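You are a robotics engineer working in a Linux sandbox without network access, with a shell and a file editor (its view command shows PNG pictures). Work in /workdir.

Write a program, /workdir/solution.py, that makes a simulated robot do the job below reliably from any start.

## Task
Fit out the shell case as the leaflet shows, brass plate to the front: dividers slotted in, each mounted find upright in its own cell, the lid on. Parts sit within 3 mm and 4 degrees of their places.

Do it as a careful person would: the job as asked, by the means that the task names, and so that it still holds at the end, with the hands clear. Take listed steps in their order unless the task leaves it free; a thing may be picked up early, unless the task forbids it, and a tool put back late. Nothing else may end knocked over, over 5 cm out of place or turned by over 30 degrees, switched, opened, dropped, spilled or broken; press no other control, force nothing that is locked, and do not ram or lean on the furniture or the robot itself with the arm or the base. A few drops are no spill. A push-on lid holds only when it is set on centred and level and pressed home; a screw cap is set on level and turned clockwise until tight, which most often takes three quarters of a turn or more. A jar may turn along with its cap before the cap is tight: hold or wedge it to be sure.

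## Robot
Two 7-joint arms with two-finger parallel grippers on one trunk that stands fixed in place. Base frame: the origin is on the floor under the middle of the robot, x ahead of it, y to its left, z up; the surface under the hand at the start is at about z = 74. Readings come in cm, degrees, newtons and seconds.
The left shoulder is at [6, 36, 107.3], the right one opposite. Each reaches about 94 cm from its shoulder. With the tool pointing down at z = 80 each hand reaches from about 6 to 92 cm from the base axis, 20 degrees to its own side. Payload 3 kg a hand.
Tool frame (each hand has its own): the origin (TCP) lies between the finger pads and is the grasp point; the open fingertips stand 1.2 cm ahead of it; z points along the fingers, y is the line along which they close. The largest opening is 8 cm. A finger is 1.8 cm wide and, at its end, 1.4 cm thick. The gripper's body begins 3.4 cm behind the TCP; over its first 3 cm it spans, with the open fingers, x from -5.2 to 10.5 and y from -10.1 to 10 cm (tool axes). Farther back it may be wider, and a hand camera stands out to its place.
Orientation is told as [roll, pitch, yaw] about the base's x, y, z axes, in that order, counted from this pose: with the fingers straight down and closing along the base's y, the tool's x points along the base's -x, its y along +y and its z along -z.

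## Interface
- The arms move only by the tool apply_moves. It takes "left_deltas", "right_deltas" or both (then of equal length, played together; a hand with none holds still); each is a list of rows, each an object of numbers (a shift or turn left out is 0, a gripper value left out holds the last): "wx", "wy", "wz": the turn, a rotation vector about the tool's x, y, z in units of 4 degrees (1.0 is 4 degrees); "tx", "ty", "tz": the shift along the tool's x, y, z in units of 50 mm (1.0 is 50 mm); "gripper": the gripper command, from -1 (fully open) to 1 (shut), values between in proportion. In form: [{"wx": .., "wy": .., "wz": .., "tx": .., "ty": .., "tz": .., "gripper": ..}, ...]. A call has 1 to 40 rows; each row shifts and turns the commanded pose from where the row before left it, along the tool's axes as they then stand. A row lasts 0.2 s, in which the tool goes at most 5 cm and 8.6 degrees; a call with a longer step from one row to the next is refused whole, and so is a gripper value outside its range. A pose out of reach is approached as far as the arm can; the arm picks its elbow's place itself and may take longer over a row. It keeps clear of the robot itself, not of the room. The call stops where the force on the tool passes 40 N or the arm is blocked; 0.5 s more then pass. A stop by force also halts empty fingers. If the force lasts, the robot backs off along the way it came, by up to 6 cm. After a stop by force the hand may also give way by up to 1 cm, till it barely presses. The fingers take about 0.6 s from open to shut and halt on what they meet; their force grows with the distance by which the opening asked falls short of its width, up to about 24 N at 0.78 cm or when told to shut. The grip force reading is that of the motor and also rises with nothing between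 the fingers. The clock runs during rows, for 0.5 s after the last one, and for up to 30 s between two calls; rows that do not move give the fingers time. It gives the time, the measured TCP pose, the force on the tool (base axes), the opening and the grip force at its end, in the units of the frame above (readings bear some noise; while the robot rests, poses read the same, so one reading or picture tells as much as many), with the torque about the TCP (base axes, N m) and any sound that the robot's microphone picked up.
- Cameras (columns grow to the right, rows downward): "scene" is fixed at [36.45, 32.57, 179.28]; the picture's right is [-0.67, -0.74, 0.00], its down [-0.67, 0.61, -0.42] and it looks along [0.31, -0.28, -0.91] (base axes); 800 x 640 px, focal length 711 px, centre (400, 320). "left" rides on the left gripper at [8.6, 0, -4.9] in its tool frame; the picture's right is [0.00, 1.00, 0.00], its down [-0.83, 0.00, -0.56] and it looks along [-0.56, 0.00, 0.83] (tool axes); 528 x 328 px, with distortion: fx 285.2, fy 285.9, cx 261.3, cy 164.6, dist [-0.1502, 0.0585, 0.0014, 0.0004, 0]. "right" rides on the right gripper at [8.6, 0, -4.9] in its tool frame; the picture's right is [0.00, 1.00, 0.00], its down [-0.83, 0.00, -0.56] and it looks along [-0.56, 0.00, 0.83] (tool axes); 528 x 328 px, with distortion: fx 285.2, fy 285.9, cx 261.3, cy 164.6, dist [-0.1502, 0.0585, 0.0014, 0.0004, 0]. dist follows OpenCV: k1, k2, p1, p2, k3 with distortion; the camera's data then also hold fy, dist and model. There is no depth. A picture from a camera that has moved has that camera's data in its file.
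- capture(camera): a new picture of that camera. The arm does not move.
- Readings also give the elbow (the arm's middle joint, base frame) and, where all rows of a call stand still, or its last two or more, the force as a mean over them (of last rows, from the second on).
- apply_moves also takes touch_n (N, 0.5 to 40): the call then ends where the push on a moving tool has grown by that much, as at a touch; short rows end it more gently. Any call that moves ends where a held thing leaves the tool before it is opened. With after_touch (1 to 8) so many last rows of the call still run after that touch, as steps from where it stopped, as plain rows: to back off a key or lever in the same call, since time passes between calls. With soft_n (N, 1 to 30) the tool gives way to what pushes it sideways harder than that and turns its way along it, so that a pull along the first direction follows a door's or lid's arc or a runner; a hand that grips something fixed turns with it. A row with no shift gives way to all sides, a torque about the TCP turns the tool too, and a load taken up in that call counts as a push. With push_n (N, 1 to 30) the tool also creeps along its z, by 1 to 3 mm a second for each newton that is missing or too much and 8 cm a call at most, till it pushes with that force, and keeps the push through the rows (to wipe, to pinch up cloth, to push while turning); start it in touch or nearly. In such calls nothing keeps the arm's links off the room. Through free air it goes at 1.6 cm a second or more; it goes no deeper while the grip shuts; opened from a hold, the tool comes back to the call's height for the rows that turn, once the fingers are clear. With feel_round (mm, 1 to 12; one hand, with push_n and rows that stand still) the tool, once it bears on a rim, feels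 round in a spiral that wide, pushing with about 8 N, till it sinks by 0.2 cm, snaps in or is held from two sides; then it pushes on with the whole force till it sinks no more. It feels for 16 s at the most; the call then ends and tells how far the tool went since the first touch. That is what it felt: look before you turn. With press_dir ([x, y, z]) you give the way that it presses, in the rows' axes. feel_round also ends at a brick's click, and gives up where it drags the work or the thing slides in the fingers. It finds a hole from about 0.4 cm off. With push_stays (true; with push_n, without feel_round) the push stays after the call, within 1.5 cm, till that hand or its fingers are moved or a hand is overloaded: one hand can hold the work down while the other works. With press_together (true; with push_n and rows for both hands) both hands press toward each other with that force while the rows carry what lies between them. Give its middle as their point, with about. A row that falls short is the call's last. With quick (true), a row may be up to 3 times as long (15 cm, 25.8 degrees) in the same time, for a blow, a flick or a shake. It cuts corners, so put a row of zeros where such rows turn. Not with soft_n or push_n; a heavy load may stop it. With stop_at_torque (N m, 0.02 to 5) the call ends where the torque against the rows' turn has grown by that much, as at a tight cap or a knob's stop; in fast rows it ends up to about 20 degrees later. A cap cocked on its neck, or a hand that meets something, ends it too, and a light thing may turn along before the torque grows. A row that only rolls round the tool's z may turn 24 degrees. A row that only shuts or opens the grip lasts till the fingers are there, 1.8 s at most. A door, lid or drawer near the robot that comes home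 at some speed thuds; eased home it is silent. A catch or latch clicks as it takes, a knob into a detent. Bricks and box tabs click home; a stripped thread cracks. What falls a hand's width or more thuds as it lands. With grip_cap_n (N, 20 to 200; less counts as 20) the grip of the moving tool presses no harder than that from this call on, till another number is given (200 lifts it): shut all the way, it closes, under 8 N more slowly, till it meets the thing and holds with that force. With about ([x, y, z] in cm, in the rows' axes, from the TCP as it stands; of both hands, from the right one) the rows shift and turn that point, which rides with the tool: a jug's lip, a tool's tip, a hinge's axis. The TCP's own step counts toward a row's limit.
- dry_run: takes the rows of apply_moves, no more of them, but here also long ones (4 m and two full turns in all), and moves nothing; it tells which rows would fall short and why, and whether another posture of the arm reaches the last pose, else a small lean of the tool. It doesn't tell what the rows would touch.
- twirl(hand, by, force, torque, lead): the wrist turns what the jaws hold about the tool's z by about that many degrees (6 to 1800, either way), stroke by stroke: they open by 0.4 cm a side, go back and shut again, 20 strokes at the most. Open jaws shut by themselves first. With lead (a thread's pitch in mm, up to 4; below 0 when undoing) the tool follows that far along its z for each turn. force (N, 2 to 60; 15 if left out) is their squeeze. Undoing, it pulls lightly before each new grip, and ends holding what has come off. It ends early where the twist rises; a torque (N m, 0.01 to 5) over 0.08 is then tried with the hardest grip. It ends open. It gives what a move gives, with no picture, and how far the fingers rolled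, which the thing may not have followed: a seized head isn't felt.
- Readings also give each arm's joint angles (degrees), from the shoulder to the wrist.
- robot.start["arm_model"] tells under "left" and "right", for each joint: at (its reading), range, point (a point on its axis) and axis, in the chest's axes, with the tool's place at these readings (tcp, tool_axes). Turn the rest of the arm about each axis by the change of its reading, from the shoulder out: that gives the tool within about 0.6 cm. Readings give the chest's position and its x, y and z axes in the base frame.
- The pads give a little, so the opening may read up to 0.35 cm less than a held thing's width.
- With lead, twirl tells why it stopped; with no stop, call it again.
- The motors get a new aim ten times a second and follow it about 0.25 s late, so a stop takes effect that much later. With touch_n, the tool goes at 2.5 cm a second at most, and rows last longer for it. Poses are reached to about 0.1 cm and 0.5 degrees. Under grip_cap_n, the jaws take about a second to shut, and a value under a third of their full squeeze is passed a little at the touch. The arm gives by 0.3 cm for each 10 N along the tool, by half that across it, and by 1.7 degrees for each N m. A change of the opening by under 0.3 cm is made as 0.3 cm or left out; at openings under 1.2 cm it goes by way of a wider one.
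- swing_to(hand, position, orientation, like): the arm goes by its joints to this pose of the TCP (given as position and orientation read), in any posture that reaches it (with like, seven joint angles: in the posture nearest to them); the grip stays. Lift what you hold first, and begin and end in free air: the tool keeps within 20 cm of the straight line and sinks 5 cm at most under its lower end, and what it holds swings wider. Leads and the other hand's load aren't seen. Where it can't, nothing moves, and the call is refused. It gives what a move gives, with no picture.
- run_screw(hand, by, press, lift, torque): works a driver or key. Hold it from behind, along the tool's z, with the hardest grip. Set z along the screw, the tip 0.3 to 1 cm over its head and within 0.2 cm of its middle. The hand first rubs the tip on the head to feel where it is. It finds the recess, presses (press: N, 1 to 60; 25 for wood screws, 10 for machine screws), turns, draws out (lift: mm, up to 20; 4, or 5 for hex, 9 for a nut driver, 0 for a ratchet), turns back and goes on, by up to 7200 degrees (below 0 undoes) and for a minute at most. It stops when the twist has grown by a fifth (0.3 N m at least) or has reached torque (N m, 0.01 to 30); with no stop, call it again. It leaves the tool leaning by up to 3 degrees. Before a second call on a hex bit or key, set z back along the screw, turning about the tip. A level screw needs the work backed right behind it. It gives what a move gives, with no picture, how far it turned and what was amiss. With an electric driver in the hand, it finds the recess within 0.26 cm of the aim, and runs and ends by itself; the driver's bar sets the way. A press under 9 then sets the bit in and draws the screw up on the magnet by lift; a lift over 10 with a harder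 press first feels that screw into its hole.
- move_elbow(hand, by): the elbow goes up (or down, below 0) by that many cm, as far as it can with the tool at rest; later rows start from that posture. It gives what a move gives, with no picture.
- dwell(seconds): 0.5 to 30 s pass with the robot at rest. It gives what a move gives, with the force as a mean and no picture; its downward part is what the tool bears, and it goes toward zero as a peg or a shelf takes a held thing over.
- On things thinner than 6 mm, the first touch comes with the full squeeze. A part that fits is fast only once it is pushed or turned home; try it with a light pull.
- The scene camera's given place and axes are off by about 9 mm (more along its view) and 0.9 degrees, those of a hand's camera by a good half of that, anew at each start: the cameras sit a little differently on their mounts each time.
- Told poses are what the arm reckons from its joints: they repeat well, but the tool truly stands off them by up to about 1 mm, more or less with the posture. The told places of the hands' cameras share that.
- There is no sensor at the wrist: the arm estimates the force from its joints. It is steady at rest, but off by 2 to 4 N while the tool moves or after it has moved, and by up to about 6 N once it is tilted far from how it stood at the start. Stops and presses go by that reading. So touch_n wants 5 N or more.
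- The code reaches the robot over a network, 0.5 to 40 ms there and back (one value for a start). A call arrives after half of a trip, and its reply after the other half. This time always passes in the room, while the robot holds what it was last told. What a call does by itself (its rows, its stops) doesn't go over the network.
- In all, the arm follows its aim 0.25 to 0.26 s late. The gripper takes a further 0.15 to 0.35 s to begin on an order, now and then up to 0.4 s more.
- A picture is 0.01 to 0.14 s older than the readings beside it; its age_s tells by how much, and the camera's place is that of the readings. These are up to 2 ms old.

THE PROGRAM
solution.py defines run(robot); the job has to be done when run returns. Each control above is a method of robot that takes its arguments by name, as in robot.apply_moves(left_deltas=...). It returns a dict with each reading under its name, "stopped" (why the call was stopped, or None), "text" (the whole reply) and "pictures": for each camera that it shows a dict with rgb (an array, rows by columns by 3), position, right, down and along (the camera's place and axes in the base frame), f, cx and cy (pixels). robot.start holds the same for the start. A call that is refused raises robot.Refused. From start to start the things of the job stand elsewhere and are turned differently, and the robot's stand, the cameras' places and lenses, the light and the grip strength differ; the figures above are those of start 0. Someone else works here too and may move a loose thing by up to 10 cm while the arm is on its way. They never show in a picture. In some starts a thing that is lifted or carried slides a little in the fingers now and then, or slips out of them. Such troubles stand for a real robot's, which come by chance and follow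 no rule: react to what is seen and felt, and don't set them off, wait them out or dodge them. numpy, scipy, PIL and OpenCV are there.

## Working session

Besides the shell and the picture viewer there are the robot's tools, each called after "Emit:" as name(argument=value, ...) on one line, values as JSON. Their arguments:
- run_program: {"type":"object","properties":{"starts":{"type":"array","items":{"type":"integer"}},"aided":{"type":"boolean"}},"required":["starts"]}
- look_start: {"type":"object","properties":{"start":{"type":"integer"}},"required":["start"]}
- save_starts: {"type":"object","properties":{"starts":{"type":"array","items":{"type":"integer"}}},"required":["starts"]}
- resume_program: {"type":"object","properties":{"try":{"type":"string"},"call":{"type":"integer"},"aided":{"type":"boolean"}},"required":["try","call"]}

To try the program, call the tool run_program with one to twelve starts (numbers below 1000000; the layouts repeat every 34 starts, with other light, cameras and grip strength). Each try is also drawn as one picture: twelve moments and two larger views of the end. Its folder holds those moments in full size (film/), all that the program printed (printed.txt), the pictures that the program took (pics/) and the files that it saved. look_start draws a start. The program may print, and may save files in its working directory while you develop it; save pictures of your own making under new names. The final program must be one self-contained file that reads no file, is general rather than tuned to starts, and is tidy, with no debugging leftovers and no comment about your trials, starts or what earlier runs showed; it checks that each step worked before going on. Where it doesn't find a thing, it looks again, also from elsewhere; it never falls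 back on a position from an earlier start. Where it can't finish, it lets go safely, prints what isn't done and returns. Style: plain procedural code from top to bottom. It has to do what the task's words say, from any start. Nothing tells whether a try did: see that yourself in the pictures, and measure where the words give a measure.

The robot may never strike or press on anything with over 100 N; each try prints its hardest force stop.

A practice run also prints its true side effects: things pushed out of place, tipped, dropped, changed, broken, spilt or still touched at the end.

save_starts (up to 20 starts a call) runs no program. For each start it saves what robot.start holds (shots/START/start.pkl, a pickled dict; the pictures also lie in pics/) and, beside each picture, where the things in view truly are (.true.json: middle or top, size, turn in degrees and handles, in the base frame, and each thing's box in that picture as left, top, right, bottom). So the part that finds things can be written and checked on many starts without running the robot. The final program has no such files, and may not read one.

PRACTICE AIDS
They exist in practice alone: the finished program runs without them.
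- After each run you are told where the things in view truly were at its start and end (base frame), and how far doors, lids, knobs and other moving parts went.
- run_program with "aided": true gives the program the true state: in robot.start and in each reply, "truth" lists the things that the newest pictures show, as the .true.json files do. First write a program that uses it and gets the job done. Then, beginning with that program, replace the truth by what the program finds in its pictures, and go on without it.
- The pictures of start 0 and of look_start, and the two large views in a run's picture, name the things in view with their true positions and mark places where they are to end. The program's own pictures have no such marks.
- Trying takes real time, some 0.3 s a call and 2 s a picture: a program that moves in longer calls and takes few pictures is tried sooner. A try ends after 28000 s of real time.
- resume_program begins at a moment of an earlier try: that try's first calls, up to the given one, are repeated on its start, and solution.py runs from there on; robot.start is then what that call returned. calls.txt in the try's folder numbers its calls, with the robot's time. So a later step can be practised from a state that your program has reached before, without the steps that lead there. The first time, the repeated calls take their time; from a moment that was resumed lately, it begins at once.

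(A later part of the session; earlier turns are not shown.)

```bash
cd /workdir; cat src/d_vision.py src/e_parts.py
```

```text
# ---------------------------------------------------------------- cameras

def tints(colours):
    """Shares of red, green and blue."""
    return (colours + 4) / (colours.sum(-1, keepdims=True) + 12)


def warmth(colours):
    return tints(colours) @ np.float32([1, 0, -1])


def view_of(picture, camera, tool=None, gap=MAX_GAP):
    axes = np.array([picture["right"], picture["down"], picture["along"]], float).T
    told = world["skew"][camera] @ pose_of(picture["position"], Rotation.from_matrix(axes).as_matrix())
    return {"camera": camera, "told": told, "pose": nudged(told, world["mount"][camera]),
            "image": picture["rgb"].astype(np.float32) * world["gains"][camera],
            "focal": np.array([picture["f"], picture.get("fy", picture["f"])], float),
            "centre": np.array([picture["cx"], picture["cy"]], float),
            "dist": np.array(picture.get("dist", np.zeros(5)), float), "tool": tool, "gap": gap}


def look(camera):
    picture = world["robot"].capture(camera=camera)["pictures"][camera]
    if camera == "scene":
        return view_of(picture, camera)
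    return view_of(picture, camera, tool_now(camera), reading(camera, "finger_gap"))


def project(view, points, camera_pose=None):
    """Pixels of points; those behind or far beside the camera land outside the picture."""
    local = carried(inverse(view["pose"] if camera_pose is None else camera_pose), points)
    depth = np.maximum(local[..., 2], 0.01)
    x, y = np.clip(local[..., 0] / depth, -1.5, 1.5), np.clip(local[..., 1] / depth, -1.5, 1.5)
    k1, k2, p1, p2, k3 = view["dist"]
    r2 = x * x + y * y
    radial = 1 + r2 * (k1 + r2 * (k2 + r2 * k3))
    bent = np.stack([x * radial + 2 * p1 * x * y + p2 * (r2 + 2 * x * x),
                     y * radial + p1 * (r2 + 2 * y * y) + 2 * p2 * x * y], -1)
    return bent * view["focal"] + view["centre"]


def sample(image, pixels):
    """The image's values at an array of pixels, rows by columns by 2."""
    if not pixels.size:
        return np.zeros(pixels.shape[:2] + image.shape[2:], np.float32)
    return cv2.remap(image, pixels.astype(np.float32), None, cv2.INTER_LINEAR, borderMode=cv2.BORDER_REPLICATE)


def open_pixels(view):
    """Mask of the pixels that the hand's own fingers do not cover."""
    if "open" not in view:
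        mask = np.ones(view["image"].shape[:2], np.uint8)
        if view["tool"] is not None:
            for side in (-1, 1):
                for low, high in (((-0.1, 1.55, 1.35), (-0.1, 1.55, -0.7)), ((-0.1, 1.55, -0.6), (0.6, 2.8, -3.0))):
                    corners = [(x, side * (view["gap"] / 2 + y), z)
                               for x in (-1.1, 1.1) for inner, outer, z in (low, high) for y in (inner, outer)]
                    pixels = project(view, carried(view["tool"], corners))
                    cv2.fillConvexPoly(mask, cv2.convexHull(pixels.astype(np.int32)), 0)
        mask[:3], mask[-3:], mask[:, :3], mask[:, -3:] = 0, 0, 0, 0
        view["open"] = cv2.erode(mask, np.ones((5, 5), np.uint8)).astype(np.float32)
    return view["open"]


def in_sight(view, pixels):
    return sample(open_pixels(view), pixels.reshape(-1, 1, 2) if pixels.ndim == 2 else pixels).reshape(pixels.shape[:-1]) > 0.9


def plane_points(pose, half, grain):
    """A grid on the pose's xy plane: rows follow its y, columns its x."""
    xs, ys = (np.arange(-round(h / grain), round(h / grain) + 1) * grain for h in half)
    x, y = np.meshgrid(xs, ys)
    return carried(pose, np.stack([x, y, 0 * x], -1))


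def top_view(view, points):
    """The colours at a grid of points, and which of them are in sight."""
    pixels = project(view, points)
    return sample(view["image"], pixels), in_sight(view, pixels)


def looking_at(target, distance, yaw=0.0, lean=0.0):
    """The tool pose whose camera has the target in the middle of its picture."""
    pose = tool_pose(target, yaw, lean)
    return pose @ pose_of(-CAMERA_PLACE - distance * CAMERA_AXIS)


# ---------------------------------------------------------------- fitting outlines

def edge(points, along, outward, colour):
    """Outline samples: point, direction, outward direction, and the colour that rises outward."""
    points = np.atleast_2d(points)
    return np.hstack([points] + [np.broadcast_to(v, (len(points), np.shape(v)[-1])) for v in (along, outward, colour)])


def straight_edge(middle, along, half, outward, colour, spacing=0.4):
    steps = np.linspace(-half, half, max(2, int(2 * half / spacing) + 1))
    return edge(np.asarray(middle, float) + np.outer(steps, along), along, outward, colour)


def hidden(points, eye, boxes):
    """Which points lie behind one of the boxes, each a pose of its middle and half sizes."""
    behind = np.zeros(len(points), bool)
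    for pose, half in boxes:
        start, end = carried(inverse(pose), eye), carried(inverse(pose), points)
        with np.errstate(divide="ignore", invalid="ignore"):
            low, high = ((side * (np.array(half) - 0.03) - start) / (end - start) for side in (-1, 1))
        enter, leave = np.minimum(low, high).max(1), np.maximum(low, high).min(1)
        behind |= (enter < leave) & (enter < 1) & (leave > 0)
    return behind


def find_edges(view, pose, outline, width):
    """Seeks each outline sample in the picture, across its edge and within width pixels."""
    edges = outline(carried(inverse(pose), view["pose"][:3, 3]))
    edges = edges[~hidden(carried(pose, edges[:, :3]), view["pose"][:3, 3], view.get("screens", []))]
    points = edges[:, :3]
    pixels, ahead, outside = (project(view, carried(pose, points + 0.02 * v)) for v in (0, edges[:, 3:6], edges[:, 6:9]))
    along = unit(ahead - pixels)
    normals = along[:, ::-1] * (-1, 1)
    normals *= np.where(((outside - pixels) * normals).sum(1) < 0, -1, 1)[:, None]
    keep = in_sight(view, pixels)
    edges, pixels, along, normals = edges[keep], pixels[keep], along[keep], normals[keep]
    if not keep.any():
        return {"points": points[:0], "pixels": pixels, "normals": normals, "found": keep[:0]}
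    steps = np.arange(-width - 2, width + 2.01, 0.25)
    line = pixels[:, None] + steps[:, None] * normals[:, None]
    colours = sum(sample(view["image"], line + k * along[:, None]) for k in (-1.5, -0.5, 0.5, 1.5)) / 4
    slopes = 4 * ndimage.gaussian_filter1d(np.dstack([colours, 400 * warmth(colours)]), 3, axis=1, order=1)
    weights = edges[:, None, 9:]
    rise = np.where(weights.any(-1), (slopes * weights).sum(-1), 0.6 * np.linalg.norm(slopes, axis=-1)) * in_sight(view, line)
    peak = (rise[:, 8:-8] >= rise[:, 7:-9]) & (rise[:, 8:-8] > rise[:, 9:-7])
    best = (rise[:, 8:-8] * peak * (1 - 0.5 * (steps[8:-8] / width) ** 2)).argmax(1) + 8
    rows = np.arange(len(best))
    before, top, after = (rise[rows, best + k] for k in (-1, 0, 1))
    offset = steps[best] + 0.125 * np.clip((before - after) / np.minimum(before - 2 * top + after, -1e-6), -2, 2)
    return {"points": edges[:, :3], "pixels": pixels + offset[:, None] * normals, "normals": normals,
            "found": (top > 2.5) & peak[rows, best - 8]}


def fit_outline(views, pose, outline, spread, widths=(12, 6, 3, 2), mount_spread=None, slack=0.0):
    """Moves a part's pose till its outline lies on the pictures' edges.

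    spread tells how far each of the six freedoms may be off. With mount_spread the camera's
    place on its hand is fitted too. Gives the pose, the share of the outline in sight that was
    matched, and how uncertain each freedom remains.
    """
    camera = views[0]["camera"]
    spread = np.r_[spread, np.zeros(6) if mount_spread is None else mount_spread]
    free = np.flatnonzero(spread)
    values = np.zeros(12)

    def misses(values):
        moved = nudged(pose, values[:6])
        return np.concatenate([
            ((project(view, carried(moved, seen["points"]), nudged(view["told"], mount + values[6:]))
              - seen["pixels"]) * seen["normals"]).sum(1) for view, seen in zip(views, sought)])

    mount = world["mount"][camera]
    for width in widths:
        for view in views:
            view["pose"] = nudged(view["told"], mount + values[6:])
        sought = [find_edges(view, nudged(pose, values[:6]), outline, width) for view in views]
        found = np.concatenate([seen["found"] for seen in sought])
        if found.sum() < 8:
            return pose, 0.0, spread[:6]
        miss = misses(values)
        slopes = np.stack([(misses(values + 0.01 * np.eye(12)[k]) - miss) / 0.01 for k in free], 1)
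        change = np.zeros(len(free))
        for scale in np.geomspace(width, max(0.5, width / 6), 8):
            weight = found / (1 + ((miss + slopes @ change) / scale) ** 2) ** 2
            normal = slopes.T @ (weight[:, None] * slopes) + np.diag(spread[free] ** -2)
            change = -np.linalg.solve(normal, slopes.T @ (weight * miss) + values[free] / spread[free] ** 2)
        values[free] += change
    world["mount"][camera] = mount + values[6:]
    doubt = np.zeros(12)
    doubt[free] = np.sqrt(np.diag(np.linalg.inv(normal)))
    return nudged(pose, values[:6]), np.mean(found & (np.abs(misses(values)) < max(1.2, slack))), doubt[:6]


# ---------------------------------------------------------------- the parts' outlines

# Weights of red, green, blue and warmth that rise across an edge.
LESS_TEAL = (1.0, 0.0, -1.0, 0.0)
MORE_TEAL = (-1.0, 0.0, 1.0, 0.0)
WARMER = (0.0, 0.0, 0.0, 1.0)
GREENER = (-0.5, 1.0, -0.5, 0.0)
LESS_BLUE = (0.0, 0.0, -1.0, 0.0)
BRIGHTER = (0.4, 0.4, 0.2, 0.0)
DARKER = (-0.3, -0.5, -0.3, 0.0)
ANY_CHANGE = (0.0, 0.0, 0.0, 0.0)
ON_TABLE = (0, 0, 3, 2, 2, 0)


def walls():
    """For each wall of an upright box: its axis, its outward direction and its direction."""
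    return [(k, side * np.eye(3)[k], np.eye(3)[1 - k]) for k in (0, 1) for side in (-1, 1)]


def box_outline(eye, half, bottom, top, colour, spacing=0.4):
    """The silhouette of an upright box as seen from the eye."""
    edges = []
    for k, outward, along in walls():
        facing = eye @ outward > half[k]
        edges.append(straight_edge(outward * half[k] + UP * (bottom if facing else top), along,
                                   max(half[1 - k] - 0.4, 0.4 * half[1 - k]), outward, colour, spacing))
        for side in (-1, 1):
            if facing and side * eye @ along < half[1 - k]:
                corner = outward * half[k] + side * along * half[1 - k] + UP * (top + bottom) / 2
                edges.append(straight_edge(corner, UP, 0.35 * (top - bottom), side * along, colour, 0.3))
    return np.vstack(edges)


def slab_outline(eye, half):
    """The silhouette of a bright box round the origin, from whichever side it is seen."""
    edges = []
    for k, first, second in product(range(3), (-1, 1), (-1, 1)):
        along, one, other = np.roll(np.eye(3), -k, 0) * np.array([[1], [first], [second]])
        if (eye @ one > half @ np.abs(one)) != (eye @ other > half @ np.abs(other)):
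            edges.append(straight_edge((one + other) * half, along, half[k] - 0.12, one + other, DARKER, 0.3))
    return np.vstack(edges)


def sighted_at(points, eye, height):
    """Where the lines from the eye to the points pass a height."""
    return points + (eye - points) * ((height - points[:, 2]) / (eye[2] - points[:, 2]))[:, None]


def inside_case(edges, eye):
    """Those edges that the eye sees through the case's opening."""
    at_rim = sighted_at(edges[:, :3], eye, CASE_HEIGHT)
    return edges[(edges[:, 2] >= CASE_HEIGHT) | (np.abs(at_rim[:, :2]) < np.array(CASE_INSIDE) - 0.15).all(1)]


def case_outline(eye):
    """The case's silhouette, and the border of what shows of its floor between the slots."""
    inner = []
    for k, outward, along in walls():
        base = outward * CASE_INSIDE[k] + UP * (CASE_HEIGHT if eye @ outward > CASE_INSIDE[k] else CASE_FLOOR + 0.02)
        inner += [straight_edge(base + along * cell * CELL_PITCH[1 - k], along, CELL_PITCH[1 - k] / 2 - 0.7, -outward, LESS_TEAL)
                  for cell in (-1, 0, 1)]
    return np.vstack([box_outline(eye, CASE_HALF, 0, CASE_HEIGHT, LESS_TEAL), inside_case(np.vstack(inner), eye)])


def empty_case_outline(eye):
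    """The case with the labels on its floor."""
    labels = [straight_edge(np.array([row * CELL_PITCH[0] + LABEL_AHEAD, column * CELL_PITCH[1], CASE_FLOOR])
                            + outward * LABEL_HALF[k], along, LABEL_HALF[1 - k] - 0.25, outward, LESS_BLUE, 0.7)
              for k, outward, along in walls() for row in (-1, 0, 1) for column in (-1, 0, 1)]
    return np.vstack([case_outline(eye), inside_case(np.vstack(labels), eye)])


def grid_outline(eye):
    """The edges of the tops of the four dividers in the case."""
    return np.vstack([straight_edge(outward * (CELL_PITCH[k] + side * DIVIDER_THICK) / 2 + UP * (CASE_FLOOR + DIVIDER_HEIGHT),
                                    along, CASE_INSIDE[1 - k] - 1, side * outward, DARKER)
                      for k, outward, along in walls() for side in (-1, 1)])


def lid_outline(eye, bottom=LID_LIP, top=LID_TOP):
    inside = np.array(CASE_HALF) - LID_FRAME
    inner = [straight_edge(outward * inside[k] + UP * top, along, inside[1 - k] - 0.5, -outward,
                           LESS_TEAL if eye @ outward > inside[k] else DARKER) for k, outward, along in walls()]
    return np.vstack([box_outline(eye, CASE_HALF, bottom, top, LESS_TEAL), *inner])


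def shut_case_outline(eye):
    return lid_outline(eye, 0, CASE_HEIGHT - LID_LIP + LID_TOP)


def board_outline(eye):
    return box_outline(eye, BOARD_HALF, 0, BOARD_THICK, WARMER, 0.8)


def divider_outline(kind):
    return lambda eye: box_outline(eye, (DIVIDER_THICK / 2, DIVIDER_LENGTH[kind] / 2), 0, DIVIDER_HEIGHT, WARMER, 0.3)


def end_outline(kind, colour):
    """The silhouette of a divider toward its -y end, as seen from above that end."""
    across, along, _ = np.eye(3)
    end, half = -DIVIDER_LENGTH[kind] / 2, DIVIDER_THICK / 2

    def outline(eye):
        sides = [straight_edge((side * half, end + 3, 0 if side * eye[0] > half else DIVIDER_HEIGHT),
                               along, 2.8, side * across, LESS_BLUE, 0.12) for side in (-1, 1)]
        return np.vstack([straight_edge((0, end, 0), across, 0.12, -along, colour, 0.015), *sides])
    return outline


def mount_outline(eye):
    """The silhouette of a find's dark mount."""
    angles = np.radians(np.arange(0, 360, 7.5))
    outward = np.stack([np.cos(angles), np.sin(angles), 0 * angles], 1)
    facing = outward @ eye - MOUNT_RADIUS
    rim = (MOUNT_RADIUS - 0.02) * outward + np.where(facing > 0, 0, MOUNT_HEIGHT)[:, None] * UP
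    return edge(rim, np.cross(UP, outward), outward, BRIGHTER)


def round_outline(name):
    """What shows of a find however it is turned: its mount, or the scallop that hides the mount."""
    if "scallop" not in name:
        return mount_outline
    outward = unit(mount_outline(UP)[:, :3] * (1, 1, 0))
    return lambda eye: edge(1.8 * outward + RIM_HEIGHT * UP, np.cross(UP, outward), outward, GREENER)


def shell_corners(name):
    """The corners of a shell's rim, anticlockwise."""
    kind = name.split()[-1]
    corners = np.array(SHELL_RIM[kind if kind in HINGE else name])
    if kind in HINGE:
        corners = np.vstack([corners[:-1], corners[:0:-1] * (1, -1)])
    if name in FIVEFOLD:
        corners = np.vstack([corners @ turned(UP * 72 * k)[:2, :2].T for k in range(5)])
    return np.c_[corners, np.full(len(corners), RIM_HEIGHT)]


def beyond_rim(name, places):
    """How far places, given as x + iy, lie outside a shell's rim, counted from its middle."""
    corners = shell_corners(name) @ (1, 1j, 0)
    rim = np.linspace(corners, np.roll(corners, -1), 8, endpoint=False).ravel()
    return np.abs(places) - np.interp(np.angle(places), np.angle(rim), np.abs(rim), period=2 * np.pi)


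def shell_outline(name):
    corners = shell_corners(name)
    colour = GREENER if "scallop" in name else DARKER
    rim = [straight_edge((a + b) / 2, unit(b - a), 0.35 * np.linalg.norm(b - a), np.cross(unit(b - a), UP), colour, 0.1)
           for a, b in zip(corners, np.roll(corners, -1, 0))]
    return lambda eye: np.vstack(rim)


def find_outline(name):
    """A find as seen from above: the shell's rim, and the mount where it shows beyond that."""
    corners, rim = shell_corners(name)[:, :2].astype(np.float32), shell_outline(name)

    def outline(eye):
        mount = mount_outline(eye)
        level = sighted_at(mount[:, :3], eye, RIM_HEIGHT)
        inside = [cv2.pointPolygonTest(corners, (x, y), True) for x, y, _ in level.tolist()]
        return np.vstack([rim(eye), mount[np.array(inside) < -0.12]])
    return outline


def ring_colours(view, pose, height, radii):
    """The colours on rings round a find's middle at every half degree, and their places as x + iy."""
    places = np.outer(radii, np.exp(1j * np.radians(np.arange(0, 360, 0.5))))
    points = np.stack([places.real, places.imag, np.full(places.shape, height)], -1)
    return top_view(view, carried(pose, points))[0], places


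def shell_turn(view, name, pose):
    """By about how much a find is turned against the given pose, from a view from above."""
    kind = name.split()[-1]
    if kind in HINGE:
        radii = np.arange(0.5, 1.35, 0.025)
        colours, places = ring_colours(view, pose, 1.7, radii)
        shade = ndimage.gaussian_filter(np.log(colours.sum(-1) + 1), (1, 3), mode=("nearest", "wrap"))
        slope = np.gradient(shade, radii, axis=0) + 1j * np.gradient(shade, np.radians(0.5), axis=1) / radii[:, None]
        seen = -slope ** 2 / (np.abs(slope) ** 2 + np.median(np.abs(slope)) ** 2)
        ribs = (places - HINGE[kind]) / places
        expected = (ribs / np.abs(ribs)) ** 2 * (np.abs(places - HINGE[kind]) > 0.7)
    elif name == "white sand dollar":
        colours, places = ring_colours(view, pose, 1.8, np.arange(0.4, 1.0, 0.025))
        seen = ndimage.grey_closing(colours.sum(-1), (1, 31), mode="wrap") - colours.sum(-1)
        expected = np.cos(5 * (np.angle(places) - np.radians(PETAL_ANGLE)))
    else:
        colours, places = ring_colours(view, pose, RIM_HEIGHT, np.arange(0.3, 1.8, 0.025))
        low, high = np.percentile(colours.max(-1), (12, 88))
        seen = np.clip(4 * (colours.max(-1) - low) / (high - low) - 0.8, 0, 1)
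        expected = beyond_rim(name, places) < 0
    match = np.fft.ifft(np.fft.fft(seen) * np.fft.fft(expected).conj()).real.sum(0)
    return wrapped(0.5 * match.argmax(), 72 if name in FIVEFOLD else 360)


def fit_find(view, name, pose, outline):
    """A find's pose from a view from above, and the share of its outline that was matched."""
    for widths in ((5, 3), (3, 2, 1.5)):
        pose = nudged(pose, (0, 0, shell_turn(view, name, pose), 0, 0, 0))
        pose, share, _ = fit_outline([view], pose, outline, (0, 0, 4 * ("dollar" not in name), 1, 1, 0.05), widths)
    return pose, share
```

```bash
cd /workdir; cat src/f_survey.py src/g_looks.py
```

```text
# ---------------------------------------------------------------- searching the table

WORK_MIDDLE, WORK_HALF = (70.0, 0.0), (30.0, 66.0)


def table_map(view, height, grain):
    """The work area at this height as seen from above: points, colours, and what is in sight."""
    points = plane_points(flat_pose((*WORK_MIDDLE, height)), WORK_HALF, grain)
    return (points, *top_view(view, points))


def is_teal(colours):
    red, green, blue = np.moveaxis(tints(colours), -1, 0)
    return (blue - red > 0.05) & (green - red > 0.05) & (np.abs(blue - green) < 0.09)


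def brassiness(colours):
    return np.exp(-((tints(colours) - BRASS) ** 2).sum(-1) / 0.035 ** 2)


def pattern_scores(values, grain, half, patterns, yaws):
    """For each point of a map, how well it matches all patterns of (x, y) at best, and at which yaw."""
    local = plane_points(np.eye(4), (half, half), grain)
    best, best_yaw = np.full(values.shape, -np.inf), np.zeros(values.shape)
    for yaw in yaws:
        x, y, _ = np.moveaxis(local @ turned(UP * yaw), -1, 0)
        score = np.min([cv2.filter2D(values.astype(np.float32), -1, pattern.astype(np.float32),
                                     borderType=cv2.BORDER_CONSTANT) for pattern in patterns(x, y)], 0)
        best_yaw[score > best], best = yaw, np.maximum(score, best)
    return best, best_yaw


def evenly(mask):
    return mask / mask.sum()


def peaks(scores, points, least, spacing, count):
    """Indices of the highest scores that lie apart from each other."""
    scores, found = scores.copy(), []
    while len(found) < count and scores.max() > least:
        found.append(np.unravel_index(scores.argmax(), scores.shape))
        scores[np.linalg.norm(points - points[found[-1]], axis=-1) < spacing] = -np.inf
    return found


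def frame_pattern(x, y):
    beyond = np.maximum(np.abs(x) - CASE_HALF[0], np.abs(y) - CASE_HALF[1])
    return [evenly((beyond < 0.2) & (beyond > -1.8)) - evenly((beyond < -4) | ((beyond > 1.5) & (beyond < 2.5)))]


def spot_knob(view, lid, within):
    """The lid's pose moved level to where the view shows its knob, and how much like brass that looks."""
    knob = flat_pose(carried(lid, UP * (KNOB_TOP - 0.7)))
    points = plane_points(knob, (within + 2, within + 2), 0.15)
    colours, seen = top_view(view, points)
    scores = ndimage.gaussian_filter(brassiness(colours) * seen, 0.4 / 0.15)
    scores[beyond_edge(knob, (within, within), points) > 0] = -1
    return shifted(lid, points.reshape(-1, 3)[scores.argmax()] - knob[:3, 3]), scores.max()


def spot_frames(view):
    """Rough poses, but for quarter turns, of the teal frames in a view: "case", and "lid" with its knob."""
    points, colours, seen = table_map(view, TABLE + 2.3, 0.4)
    scores, yaws = pattern_scores(is_teal(colours) & seen, 0.4, 19, frame_pattern, range(-90, 90, 3))
    frames = {}
    for index in peaks(scores, points, 0.45, 15, 2):
        pose = flat_pose((*points[index][:2], TABLE), wrapped(yaws[index], 90))
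        frames.setdefault("lid" if spot_knob(view, at_height(pose, TABLE + BOARD_THICK), 4)[1] > 0.4 else "case", pose)
    return frames


def spot_finds(view):
    """Rough poses of the finds that a view shows, by name."""
    points, colours, seen = table_map(view, TABLE + 2.2, 0.2)
    plain = seen & ~is_teal(colours)
    if plain.sum() < 100:
        return {}
    value = colours.max(-1)
    level = np.percentile(value[plain], 60)
    dark = np.clip((0.57 - value / level) / 0.15, 0, 1) * plain
    radius = np.linalg.norm(plane_points(np.eye(4), (3.2, 3.2), 0.2), axis=-1)

    def mean(values, inner, outer):
        return cv2.filter2D(values.astype(np.float32), -1, evenly((radius >= inner) & (radius < outer)))

    shell = mean(colours * (1.02 - dark)[..., None], 0, 1) / mean(1.02 - dark, 0, 1)[..., None]
    looks = np.dstack([tints(shell), shell.max(-1) / level, mean(dark, 1.1, 2.1), mean(dark, 2.6, 3.1)])
    misses = [(looks - FIND_LOOKS[name]) / LOOKS_SPREAD / (1.7 if "glass" in name else 1) for name in FINDS]
    likeness = np.dstack([-np.minimum(miss ** 2, LOOKS_MOST).sum(-1) for miss in misses])
    likeness[mean(seen, 0, 1.7) < 0.95] = -99
    likeness[likeness < likeness.max(-1, keepdims=True) - 3] = -99
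    found = {}
    for name, scores in zip(FINDS, np.moveaxis(likeness, -1, 0)):
        for index in peaks(scores, points, -13, 3, 3):
            pose = flat_pose((*points[index][:2], TABLE + BOARD_THICK))
            width = pixels_for(view, pose, 1.2)
            pose, share, _ = fit_outline([view], pose, round_outline(name), (0, 0, 0, 1, 1, 0),
                                         (width, width / 2, width / 4 + 2), slack=width / (3 if "scallop" in name else 6))
            score = scores[np.linalg.norm((points - pose[:3, 3])[..., :2], axis=-1) < 0.35].max(initial=-99)
            view.setdefault("dbg", []).append((name, pose, share, score, 0)); view["looks"] = looks, points
            if share + score / 50 > 0.55:
                found[name] = pose
                break
    return found


def pixels_for(view, pose, length):
    return length * view["focal"][0] / np.linalg.norm(pose[:3, 3] - view["pose"][:3, 3])


def greyness(colours, warmest):
    return np.clip((warmest - warmth(colours)) / 0.04, 0, 1) * (warmth(colours) > 0)


def divider_patterns(kind):
    def patterns(x, y):
        beyond = np.abs(y) - DIVIDER_LENGTH[kind] / 2
        line, ends = (np.abs(x) < 0.35) & (beyond < 0), (np.abs(x) < 0.35) & (np.abs(beyond - 1.2) < 0.9)
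        return [evenly(line) - 0.7 * evenly((beyond < 0) & (np.abs(x - side) < 0.3)) - 0.3 * evenly(ends)
                for side in (-2.4, 2.4)]
    return patterns


def spot_dividers(view, kind, hand):
    """Poses of the dividers of a kind that stand upright on a hand's side of the case, the nearest first."""
    points, colours, seen = table_map(view, TABLE + 2.4, 0.25)
    grey = np.where(seen, greyness(colours, 0.125) - 0.5, 0)
    matches = {each: pattern_scores(grey, 0.25, 14, divider_patterns(each), np.arange(-90, 90, 2.0))
               for each in DIVIDER_LENGTH}
    scores, yaws = matches[kind]
    best = np.max([match[0] for match in matches.values()], 0)
    tried, found = [], []
    for index in peaks(best, points, 0.75, 3.5, 14):
        pose = flat_pose((*points[index][:2], TABLE + BOARD_THICK), yaws[index])
        if any(abs((inverse(other) @ pose)[0, 3]) < 2.5 and apart(other, pose)[0] < 15 for other in tried):
            continue
        tried.append(pose)
        width = pixels_for(view, pose, 1.2)
        pose, share, _ = fit_outline([view], pose, divider_outline(kind), (0, 0, 2, 1, 1, 0), (width, width / 2, 3, 2), slack=2.2)
        if scores[index] == best[index] and share > 0.65 and SIDE[hand] * (pose - world["case"])[1, 3] > CASE_HALF[1]:
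            found.append(pose)
    return sorted(found, key=lambda pose: pose[0, 3])


def grey_view(view, grey_boxes, screens):
    """The view bright where it shows a divider's grey, and blind to the boxes round other grey things."""
    red, green, blue = np.moveaxis(tints(cv2.GaussianBlur(view["image"], (0, 0), 0.7)), -1, 0)
    grey = np.min([(0.1 - red + blue) / 0.02, (red - blue) / 0.02, (0.028 - green + (red + blue) / 2) / 0.008], 0)
    mask = open_pixels(view).copy()
    for pose, half in grey_boxes:
        pixels = project(view, carried(pose, np.array(list(product((-1, 1), repeat=3))) * np.add(half, 0.12)))
        cv2.fillConvexPoly(mask, cv2.convexHull(pixels.round().astype(np.int32)), 0)
    return dict(view, image=np.dstack([50 + 50 * np.clip(grey, -1, 1)] * 3), open=mask, screens=screens)


def grey_votes(views, points):
    """For a grid of points, how many of the grey views show grey there and how many something else."""
    votes = np.zeros((2, *points.shape[:2]))
    for view in views:
        colours, seen = top_view(view, points)
        seen &= ~hidden(points.reshape(-1, 3), view["pose"][:3, 3], view["screens"]).reshape(seen.shape)
        votes += seen * np.array([colours[..., 0] / 100, 1 - colours[..., 0] / 100])
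    return votes


def grey_bars(views, kind, point):
    """Rough poses of the middles of grey bars, as long as a divider, that the grey views show near a point."""
    ground, heights = plane_points(flat_pose((*point[:2], TABLE)), (21, 21), 0.3), np.arange(0.2, 8, 0.4)
    votes = np.array([grey_votes(views, ground + UP * height) for height in heights])
    grey = np.clip(votes[:, 0] / 2 - 2 * votes[:, 1], 0, 1.5)
    scores, yaws = pattern_scores(np.minimum(grey.max(0), 1) ** 2, 0.3, 13.5, divider_patterns(kind), np.arange(-90, 90, 2.0))
    bars = []
    for index in peaks(scores, ground, 0.25, 3, 3):
        pose = flat_pose(ground[index], yaws[index])
        across, along, _ = np.moveaxis(carried(inverse(pose), ground), -1, 0)
        level, *cell = np.nonzero((grey > 0.7) & (np.abs(across) < 1.5) & (np.abs(along) < DIVIDER_LENGTH[kind] / 2))
        if len(level) > 50:
            slope, height = np.polyfit(along[tuple(cell)], heights[level], 1)
            bars.append(nudged(pose, (np.degrees(np.arctan(slope)), 0, 0, np.median(across[tuple(cell)]), 0, height)))
    return bars


def notch_contrast(views, kind, pose):
    """How much the places where a divider has its notches differ from its face beside them."""
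    aside, height = NOTCHES[kind]
    contrast = 0.0
    for view, side in product(views, (-1, 1)):
        eye = unit(carried(inverse(pose), view["pose"][:3, 3]))
        face = pose @ pose_of((np.sign(eye[0]) * DIVIDER_THICK / 2, side * aside, height), turned((90, 0, 0)) @ turned((0, 90, 0)))
        colours, seen = top_view(view, plane_points(face, (1.2, 0.3), 0.1))
        line = np.log(colours + 4).mean(0)
        contrast += seen.all() * abs(eye[0]) * np.linalg.norm(line - np.median(line, 0), axis=1)[8:-8].max()
    return contrast


def fit_grey_slab(greys, half, guess, spread, widths):
    """Fits a box to the grey views; gives how well it then explains them, and the pose of its middle."""
    middle, share, _ = fit_outline(greys, guess, lambda eye: slab_outline(eye, half), spread, widths)
    grey, other = grey_votes(greys, plane_points(nudged(middle, (0, 90, 0, 0, 0, 0)), half[:0:-1] - 0.2, 0.2)).mean((1, 2))
    print("   bar", ps(guess), ps(middle), "share %.2f grey %.2f other %.2f" % (share, grey, other))
    return share * min(grey, 1) + (grey - 3 * other) / 3, middle


def spot_loose_divider(views, slot, point):
    """The pose of a divider that sits in a slot, or stands, lies or leans near a point, if the views show one."""
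    kind = slot[0]
    seated, half = divider_box(kind, slot_pose(slot))
    greys = [grey_view(view, grey_things(), obstacles()) for view in views]
    fits = [fit_grey_slab(greys, half, nudged(bar, (0, roll, 0, 0, 0, 0)), (2, 12, 2, 1, 1, 1), (12, 8, 5, 3, 2))
            for bar in grey_bars(greys, kind, point) for roll in range(0, 180, 30)]
    score, seated = fit_grey_slab(greys, half, seated, (0.1, 0.3, 0.1, 0.05, 0.1, 0.05), (3, 2))
    print("   slot %.2f" % score, "best %.2f" % max([fit[0] for fit in fits], default=0))
    if score > 1:
        fits = [fit for fit in fits if apart(fit[1], seated)[0] < 3] + [(score + 0.2, seated)]
    score, middle = max(fits, key=lambda fit: fit[0], default=(0, seated))
    poses = [nudged(middle, (0, flip, 0, 0, 0, 0)) @ pose_of(-UP * half[2]) for flip in (0, 180)]
    print("   score %.2f" % score, ["%.2f" % notch_contrast(views, kind, pose) for pose in poses])
    return max(poses, key=lambda pose: notch_contrast(views, kind, pose) + 4 * pose[2, 2]) if score > 0.8 else None

# ---------------------------------------------------------------- looking for things

def look_from(hand, pose):
    """A view from a pose, with empty fingers opened out of its way."""
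    travel(hand, pose)
    if world["holding"] != hand and reading(hand, "finger_gap") < MAX_GAP - 0.3:
        set_gap(hand, MAX_GAP)
    return look(hand)


def look_from_afar(hand, point, distance, yaw=0.0, lean=12.0):
    """A view of a point, from as far over it as the arm reaches."""
    return look_from(hand, within_reach(hand, looking_at(point, distance, yaw, lean), 1.5))


def look_from_above(hand, point):
    """A close view straight down on a point."""
    poses = [tool_pose((*point[:2], TABLE + 15), yaw, 22) @ pose_of(-CAMERA_PLACE) for yaw in range(-180, 180, 15)]
    yaw = tool_angles(hand, world["aim"][hand])[1]
    return look_from(hand, min(poses, key=lambda pose: abs(tool_angles(hand, pose)[1] - yaw)
                               + 1000 * max(0, 2 - spare_reach(hand, pose))))


def table_places(point):
    """Places from which all of the work area is seen, the nearest to a point first."""
    return sorted((np.array([x, y, TABLE]) for x in (60, 80) for y in (-48, -24, -1, 24, 48)),
                  key=lambda place: np.linalg.norm(place - point))


def seek(what, hand, point, spot, distance=34.0):
    """Looks at a point, then round it, then all over the table, till spot(view) finds something."""
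    near = [(hand, point + offset) for offset in ((0, 0, 0), (-6, 7, 0), (4, -7, 0))]
    for camera, place in near + [(nearer_hand(place), place) for place in table_places(point)]:
        found = spot(look_from_afar(camera, place, distance))
        if found is not None:
            return found
    raise Trouble(f"{what} is nowhere to be seen")


def case_in(view, otherwise=None):
    """The case's pose, if the view shows it well."""
    outline = shut_case_outline if world["shut"] else case_outline
    view["screens"] = seated_dividers()
    fits = [fit_outline([view], world["case"], outline, ON_TABLE, (20, 12, 6, 3, 2))]
    if fits[0][1] < 0.7:
        fits += [fit_outline([view], rough, outline, ON_TABLE, (20, 12, 6, 3, 2))
                 for what, rough in spot_frames(view).items() if what == "case" or world["shut"]]
    pose, share, doubt = max(fits, key=lambda fit: fit[1])
    return pose if share > 0.5 and doubt.max() < 0.15 else otherwise


def see_case(hand):
    world["case"] = seek("the case", hand, world["case"][:3, 3] + (-1, 0, 2), case_in, 28)


def check_case(view, outline=case_outline):
    """Brings the case's pose up to date from a close view; tells whether it is about where it was."""
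    view["screens"] = view.get("screens", []) + seated_dividers()
    pose, share, _ = fit_outline([view], world["case"], outline, (0, 0, 0.2, 0.1, 0.1, 0), (10, 5, 3, 2))
    print("   check_case", view["n"], ps(inverse(world["case"]) @ pose), round(share, 2))
    if share < 0.5 or apart(pose, world["case"])[0] > 0.4:
        return False
    world["case"] = pose
    return True


def lid_resting(pose):
    """How the lid lies at this place, on whatever of the case and the boards is under it."""
    local = plane_points(np.eye(4), CASE_HALF, 0.5).reshape(-1, 3)
    points = carried(pose, local)
    supports = [(world["case"], CASE_HALF, CASE_HEIGHT - LID_LIP / 2)] + [(board, BOARD_HALF, BOARD_THICK) for board in world["boards"].values()]
    heights = np.max([(beyond_edge(support, half, points) < 0) * top for support, half, top in supports], 0)
    *slope, height = linprog((0, 0, 1), -(local + UP), -heights, bounds=(None, None)).x
    return nudged(at_height(pose, TABLE + height), (*np.degrees(np.arctan((slope[1], -slope[0]))), 0, 0, 0, 0))


def lid_in(view, otherwise=None):
    """The lid's pose, if the view shows it well."""
    rough = spot_frames(view).get("lid")
    if rough is None:
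        return otherwise
    fits = []
    for turn, height in product((0, 90), (BOARD_THICK, CASE_HEIGHT / 2, CASE_HEIGHT)):
        guess = spot_knob(view, rough @ flat_pose(UP * height, turn), 4)[0]
        if height > BOARD_THICK:
            guess = spot_knob(view, lid_resting(guess), 4)[0]
        free = 0.1 * tilt_of(guess)
        guess = fit_outline([view], guess, lid_outline, (free, free, 3, 0.3, 0.3, free / 5), (20, 12, 6))[0]
        fits.append(fit_outline([view], guess, lid_outline, (0.7 + free, 0.7 + free, 1, 0.3, 0.3, 0.3), (6, 3, 2)))
    pose, share, doubt = max(fits, key=lambda fit: fit[1] - apart(spot_knob(view, fit[0], 3)[0], fit[0])[0] / 3)
    return pose if share > 0.55 and doubt[3:].max() < 0.15 else otherwise


def slot_pose(slot):
    _, place, yaw = slot
    return world["case"] @ flat_pose((*place, CASE_FLOOR), yaw)


def divider_box(kind, pose):
    return (nudged(pose, (0, 0, 0, 0, 0, DIVIDER_HEIGHT / 2)),
            np.array([DIVIDER_THICK, DIVIDER_LENGTH[kind], DIVIDER_HEIGHT]) / 2)


def seated_dividers():
    return [divider_box(slot[0], slot_pose(slot)) for slot in world["slotted"]]


def calibrate(hand):
    """Finds how the hand's camera truly sits and how it tints colours, from views of the empty case."""
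    turn = -SIDE[hand] * 90
    for _ in range(3):
        rough = seek("the case", hand, world["case"][:3, 3], lambda view: spot_frames(view).get("case"))
        views = [look_from_afar(hand, rough[:3, 3] + (x, y, 2), distance, yaw, lean) for x, y, distance, yaw, lean in
                 ((-3, 0, 25, 0, 12), (1, 0, 21, 0, -18), (-5, 0, 16, turn / 3, 0),
                  (0, -turn / 30, 25, turn, 10), (0, 0, 21, turn * 1.4, -15))]
        spread = (0.6, 0.6, 0.6, 0.5, 0.5, 0.5)
        case = fit_outline(views[:1], rough, case_outline, ON_TABLE, (30, 20, 12, 6))[0]
        case = fit_outline(views, case, case_outline, ON_TABLE, (14, 8, 4), spread)[0]
        world["case"], share, _ = fit_outline(views, case, empty_case_outline, ON_TABLE, (2, 1.5), spread)
        print("calibrate", hand, round(share, 2), world["mount"][hand], ps(world["case"]))
        if share > 0.75:
            colours, seen = top_view(views[0], plane_points(shifted(world["case"], UP * CASE_FLOOR), (6, 7), 0.3))
            gains = FELT / np.median(colours[seen], 0)
            world["gains"][hand] = np.float32(gains / gains.mean())
            return world["case"]
        world["mount"][hand] = np.zeros(6)
    raise Trouble("the case cannot be made out")


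def match_arms(cases):
    """Makes both arms reckon alike, from where each of them has seen the case."""
    if np.less(apart(*cases.values()), (0.8, 1.2)).all():
        world["case"] = flat_pose(np.mean([case[:3, 3] for case in cases.values()], 0),
                                  np.mean([yaw_of(case) for case in cases.values()]))
        for hand, case in cases.items():
            world["skew"][hand] = world["case"] @ inverse(case)
            world["aim"][hand] = world["skew"][hand] @ world["aim"][hand]


def beside_case(hand):
    """The middle of the stretch of table on the hand's side of the case."""
    return world["case"][:3, 3] + (0, SIDE[hand] * (CASE_HALF[1] + BOARD_HALF[1] + 4), 0)


def note_finds(view):
    """Notes the loose finds that a view shows, and gives them."""
    seen = {name: pose for name, pose in spot_finds(view).items() if name not in world["placed"]}
    world["finds"].update(seen)
    return seen


def survey(hand):
    """Notes the board on the hand's side of the case, and the loose finds that show round it."""
    def board_in(view):
        note_finds(view)
        world["lid"] = lid_in(view, world["lid"])
        known = [world["boards"][hand]] if hand in world["boards"] else []
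        guesses = [nudged(pose, (0, 0, 0, -back, 0, 0)) for pose in known for back in range(4)]
        for kind in DIVIDER_LENGTH:
            pair = spot_dividers(view, kind, hand)
            if len(pair) == 2 and world["stock"].setdefault(kind, hand) == hand and not world["taken"][kind]:
                guesses = [at_height(nudged(pair[0], (0, 0, 0, -HOLDERS_AHEAD[0], 0, 0)), TABLE)]
        fits = [fit_outline([view], guess, board_outline, (0, 0, 0.3, 0.3, 0.3, 0), (8, 4, 2)) for guess in guesses]
        pose, share, _ = max(fits, key=lambda fit: fit[1], default=(None, 0, None))
        if fits: print("   board", view["n"], ps(guesses[0]), ps(pose), [float(round(fit[1], 2)) for fit in fits])
        return pose if share > 0.3 else None

    middle = world["boards"][hand][:3, 3] if hand in world["boards"] else beside_case(hand)
    world["boards"][hand] = seek(f"the {hand} board", hand, middle + (-4, 0, 0), board_in, 40)


def hand_points(gap):
    """Points on the outside of the fingers, the gripper's body and its camera, in tool axes."""
    finger = [(x, side * (gap / 2 + y), z) for side in (-1, 1) for x in (-0.9, 0, 0.9)
              for y, z in ((0, 1.2), (0.7, 1.2), (1.4, 1.2), (1.4, -0.6), (1.95, -1.5), (2.5, -2.4))]
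    body = [(x, y, -3.4) for x in (-2, 2) for y in range(-10, 11, 2)]
    return np.array(finger + body + [(x, y, -4.6) for x in (-5.2, 7.2, 9, 11) for y in (-2.2, 0, 2.2)])


def frame_boxes(pose, width, height):
    """The four bars of a frame of the case's size, as boxes."""
    return [(pose @ pose_of(outward * (CASE_HALF[k] - width / 2) + UP * height / 2),
             np.abs(outward) * width / 2 + along * CASE_HALF[1 - k] + UP * height / 2) for k, outward, along in walls()]


def holder_rows(kind):
    return [world["boards"][world["stock"][kind]] @ pose_of((ahead, 0, BOARD_THICK)) for ahead in HOLDERS_AHEAD]


def standing_dividers(but):
    """Boxes round the dividers in the case and in their holders, but for the next one of the kind named."""
    return seated_dividers() + [divider_box(kind, row) for kind in world["stock"]
                                for row in holder_rows(kind)[world["taken"][kind] + (kind == but):]]


def obstacles(but=None):
    """Boxes round what stands on the table, but for the finds and the next divider of the kind named."""
    boxes = frame_boxes(world["case"], CASE_HALF[0] - CASE_INSIDE[0], CASE_HEIGHT) + standing_dividers(but)
    boxes += [(world["case"], (*CASE_HALF, CASE_FLOOR)), (world["lid"], (*CASE_HALF, LID_TOP)), (world["lid"], (0.9, 0.9, KNOB_TOP))]
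    return boxes + [(row @ pose_of((0, side * HOLDERS_ASIDE, HOLDER_HALF[2])), HOLDER_HALF)
                    for kind in world["stock"] for row in holder_rows(kind) for side in (-1, 1)]


def grey_things():
    """Boxes round what has a divider's grey and a known place."""
    return standing_dividers(None) + [(cell_pose(name) @ pose_of((LABEL_AHEAD, 0, 0)), (*LABEL_HALF, 0)) for name in FINDS]


def room_round(tool, gap, but=None):
    """How far the open hand at this pose stays from the table's things, but for the one it takes."""
    points = carried(tool, hand_points(gap))
    bodies = [(np.linalg.norm((points - pose[:3, 3])[:, :2], axis=1) - 2.05, TABLE + 3.4)
              for name, pose in world["finds"].items() if name != but]
    bodies += [(beyond_edge(pose, half[:2], points), pose[2, 3] + half[2]) for pose, half in obstacles(but)]
    over_boards = min(np.maximum(beyond_edge(board, BOARD_HALF, points), points[:, 2] - TABLE - BOARD_THICK).min()
                      for board in world["boards"].values())
    if over_boards < 0.1 or points[:, 2].min() < TABLE + 0.1:
        return -1.0
    return min(np.maximum(level, points[:, 2] - top).min() for level, top in bodies)


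# ---------------------------------------------------------------- sliding things

def shove(hand, face, shift, gap=7.0):
    """Slides a thing along the x or y axis of a pose on its face, where the fingertips bear; tells how far."""
    way = face[:3, :3] @ unit(np.array(shift, float))
    back = 0.8 + (FINGER_HALF if shift[0] else gap / 2 + FINGER_THICK)
    for lean in np.arange(0, -25, -1.0):
        start = shifted(face @ tool_pose((0, 0, 0), 0, lean) @ pose_of((0, 0, -FINGERTIP)), -back * way)
        end = shifted(start, (np.linalg.norm(shift) + 0.8) * way)
        if min(spare_reach(hand, pose) for pose in (start, end)) > 0.7:
            break
    set_gap(hand, gap)
    gone = 0.0
    if travel(hand, at_height(start, CLEAR - 2)) and move(hand, shifted(start, UP), step=0.5, touch_n=TOUCH):
        if not creep(hand, start, step=0.5):
            move(hand, shifted(world["aim"][hand], 0.1 * UP))
    if apart(tool_now(hand), start)[0] < 0.5:
        move(hand, shifted(world["aim"][hand], (end - start)[:3, 3]), step=SLIDE_STEP, touch_n=25)
        st(hand, "shoved")
        gone = max((tool_now(hand) - start)[:3, 3] @ way - 0.8, 0)
        move(hand, shifted(world["aim"][hand], -0.8 * way), step=0.4)
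    rise(hand, CLEAR)
    return gone


def slide_case(distance):
    """Slides the case by its front wall: away from the robot, or toward it below 0."""
    hand = nearer_hand(world["case"][:3, 3])
    wall = CASE_HALF[0] if distance > 0 else CASE_INSIDE[0]
    for _ in range(3):
        see_case(hand)
        before = world["case"]
        face = nudged(before, (0, 0, 0, -wall, 0, CASE_HEIGHT - 1.5 - (distance > 0)))
        world["case"] = nudged(before, (0, 0, 0, np.sign(distance) * shove(hand, face, (distance, 0, 0)), 0, 0))
        see_case(hand)
        gone = (world["case"] - before)[0, 3]
        world["drawn"]["case"] -= gone
        print("case slid", ps(world["case"]), world["drawn"])
        if abs(distance) - abs(gone) < 0.5:
            return
        distance -= gone


def slide_board(hand, distance):
    """Pulls a board nearer by its foremost divider, or pushes it back by its front edge."""
    survey(hand)
    before = world["boards"][hand]
    if distance < 0:
        row = next(holder_rows(kind)[world["taken"][kind]] for kind in world["stock"] if world["stock"][kind] == hand)
        gone = -shove(hand, row @ pose_of((DIVIDER_THICK / 2, 0, 1.3)), (distance, 0, 0), 5.0)
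    else:
        gone = shove(hand, before @ pose_of((-BOARD_HALF[0], 0, 0.35)), (distance, 0, 0))
    world["boards"][hand] = nudged(before, (0, 0, 0, gone, 0, 0))
    survey(hand)
    world["drawn"][hand] += before[0, 3] - world["boards"][hand][0, 3]
    print("board slid", hand, ps(before), ps(world["boards"][hand]), world["drawn"])
```

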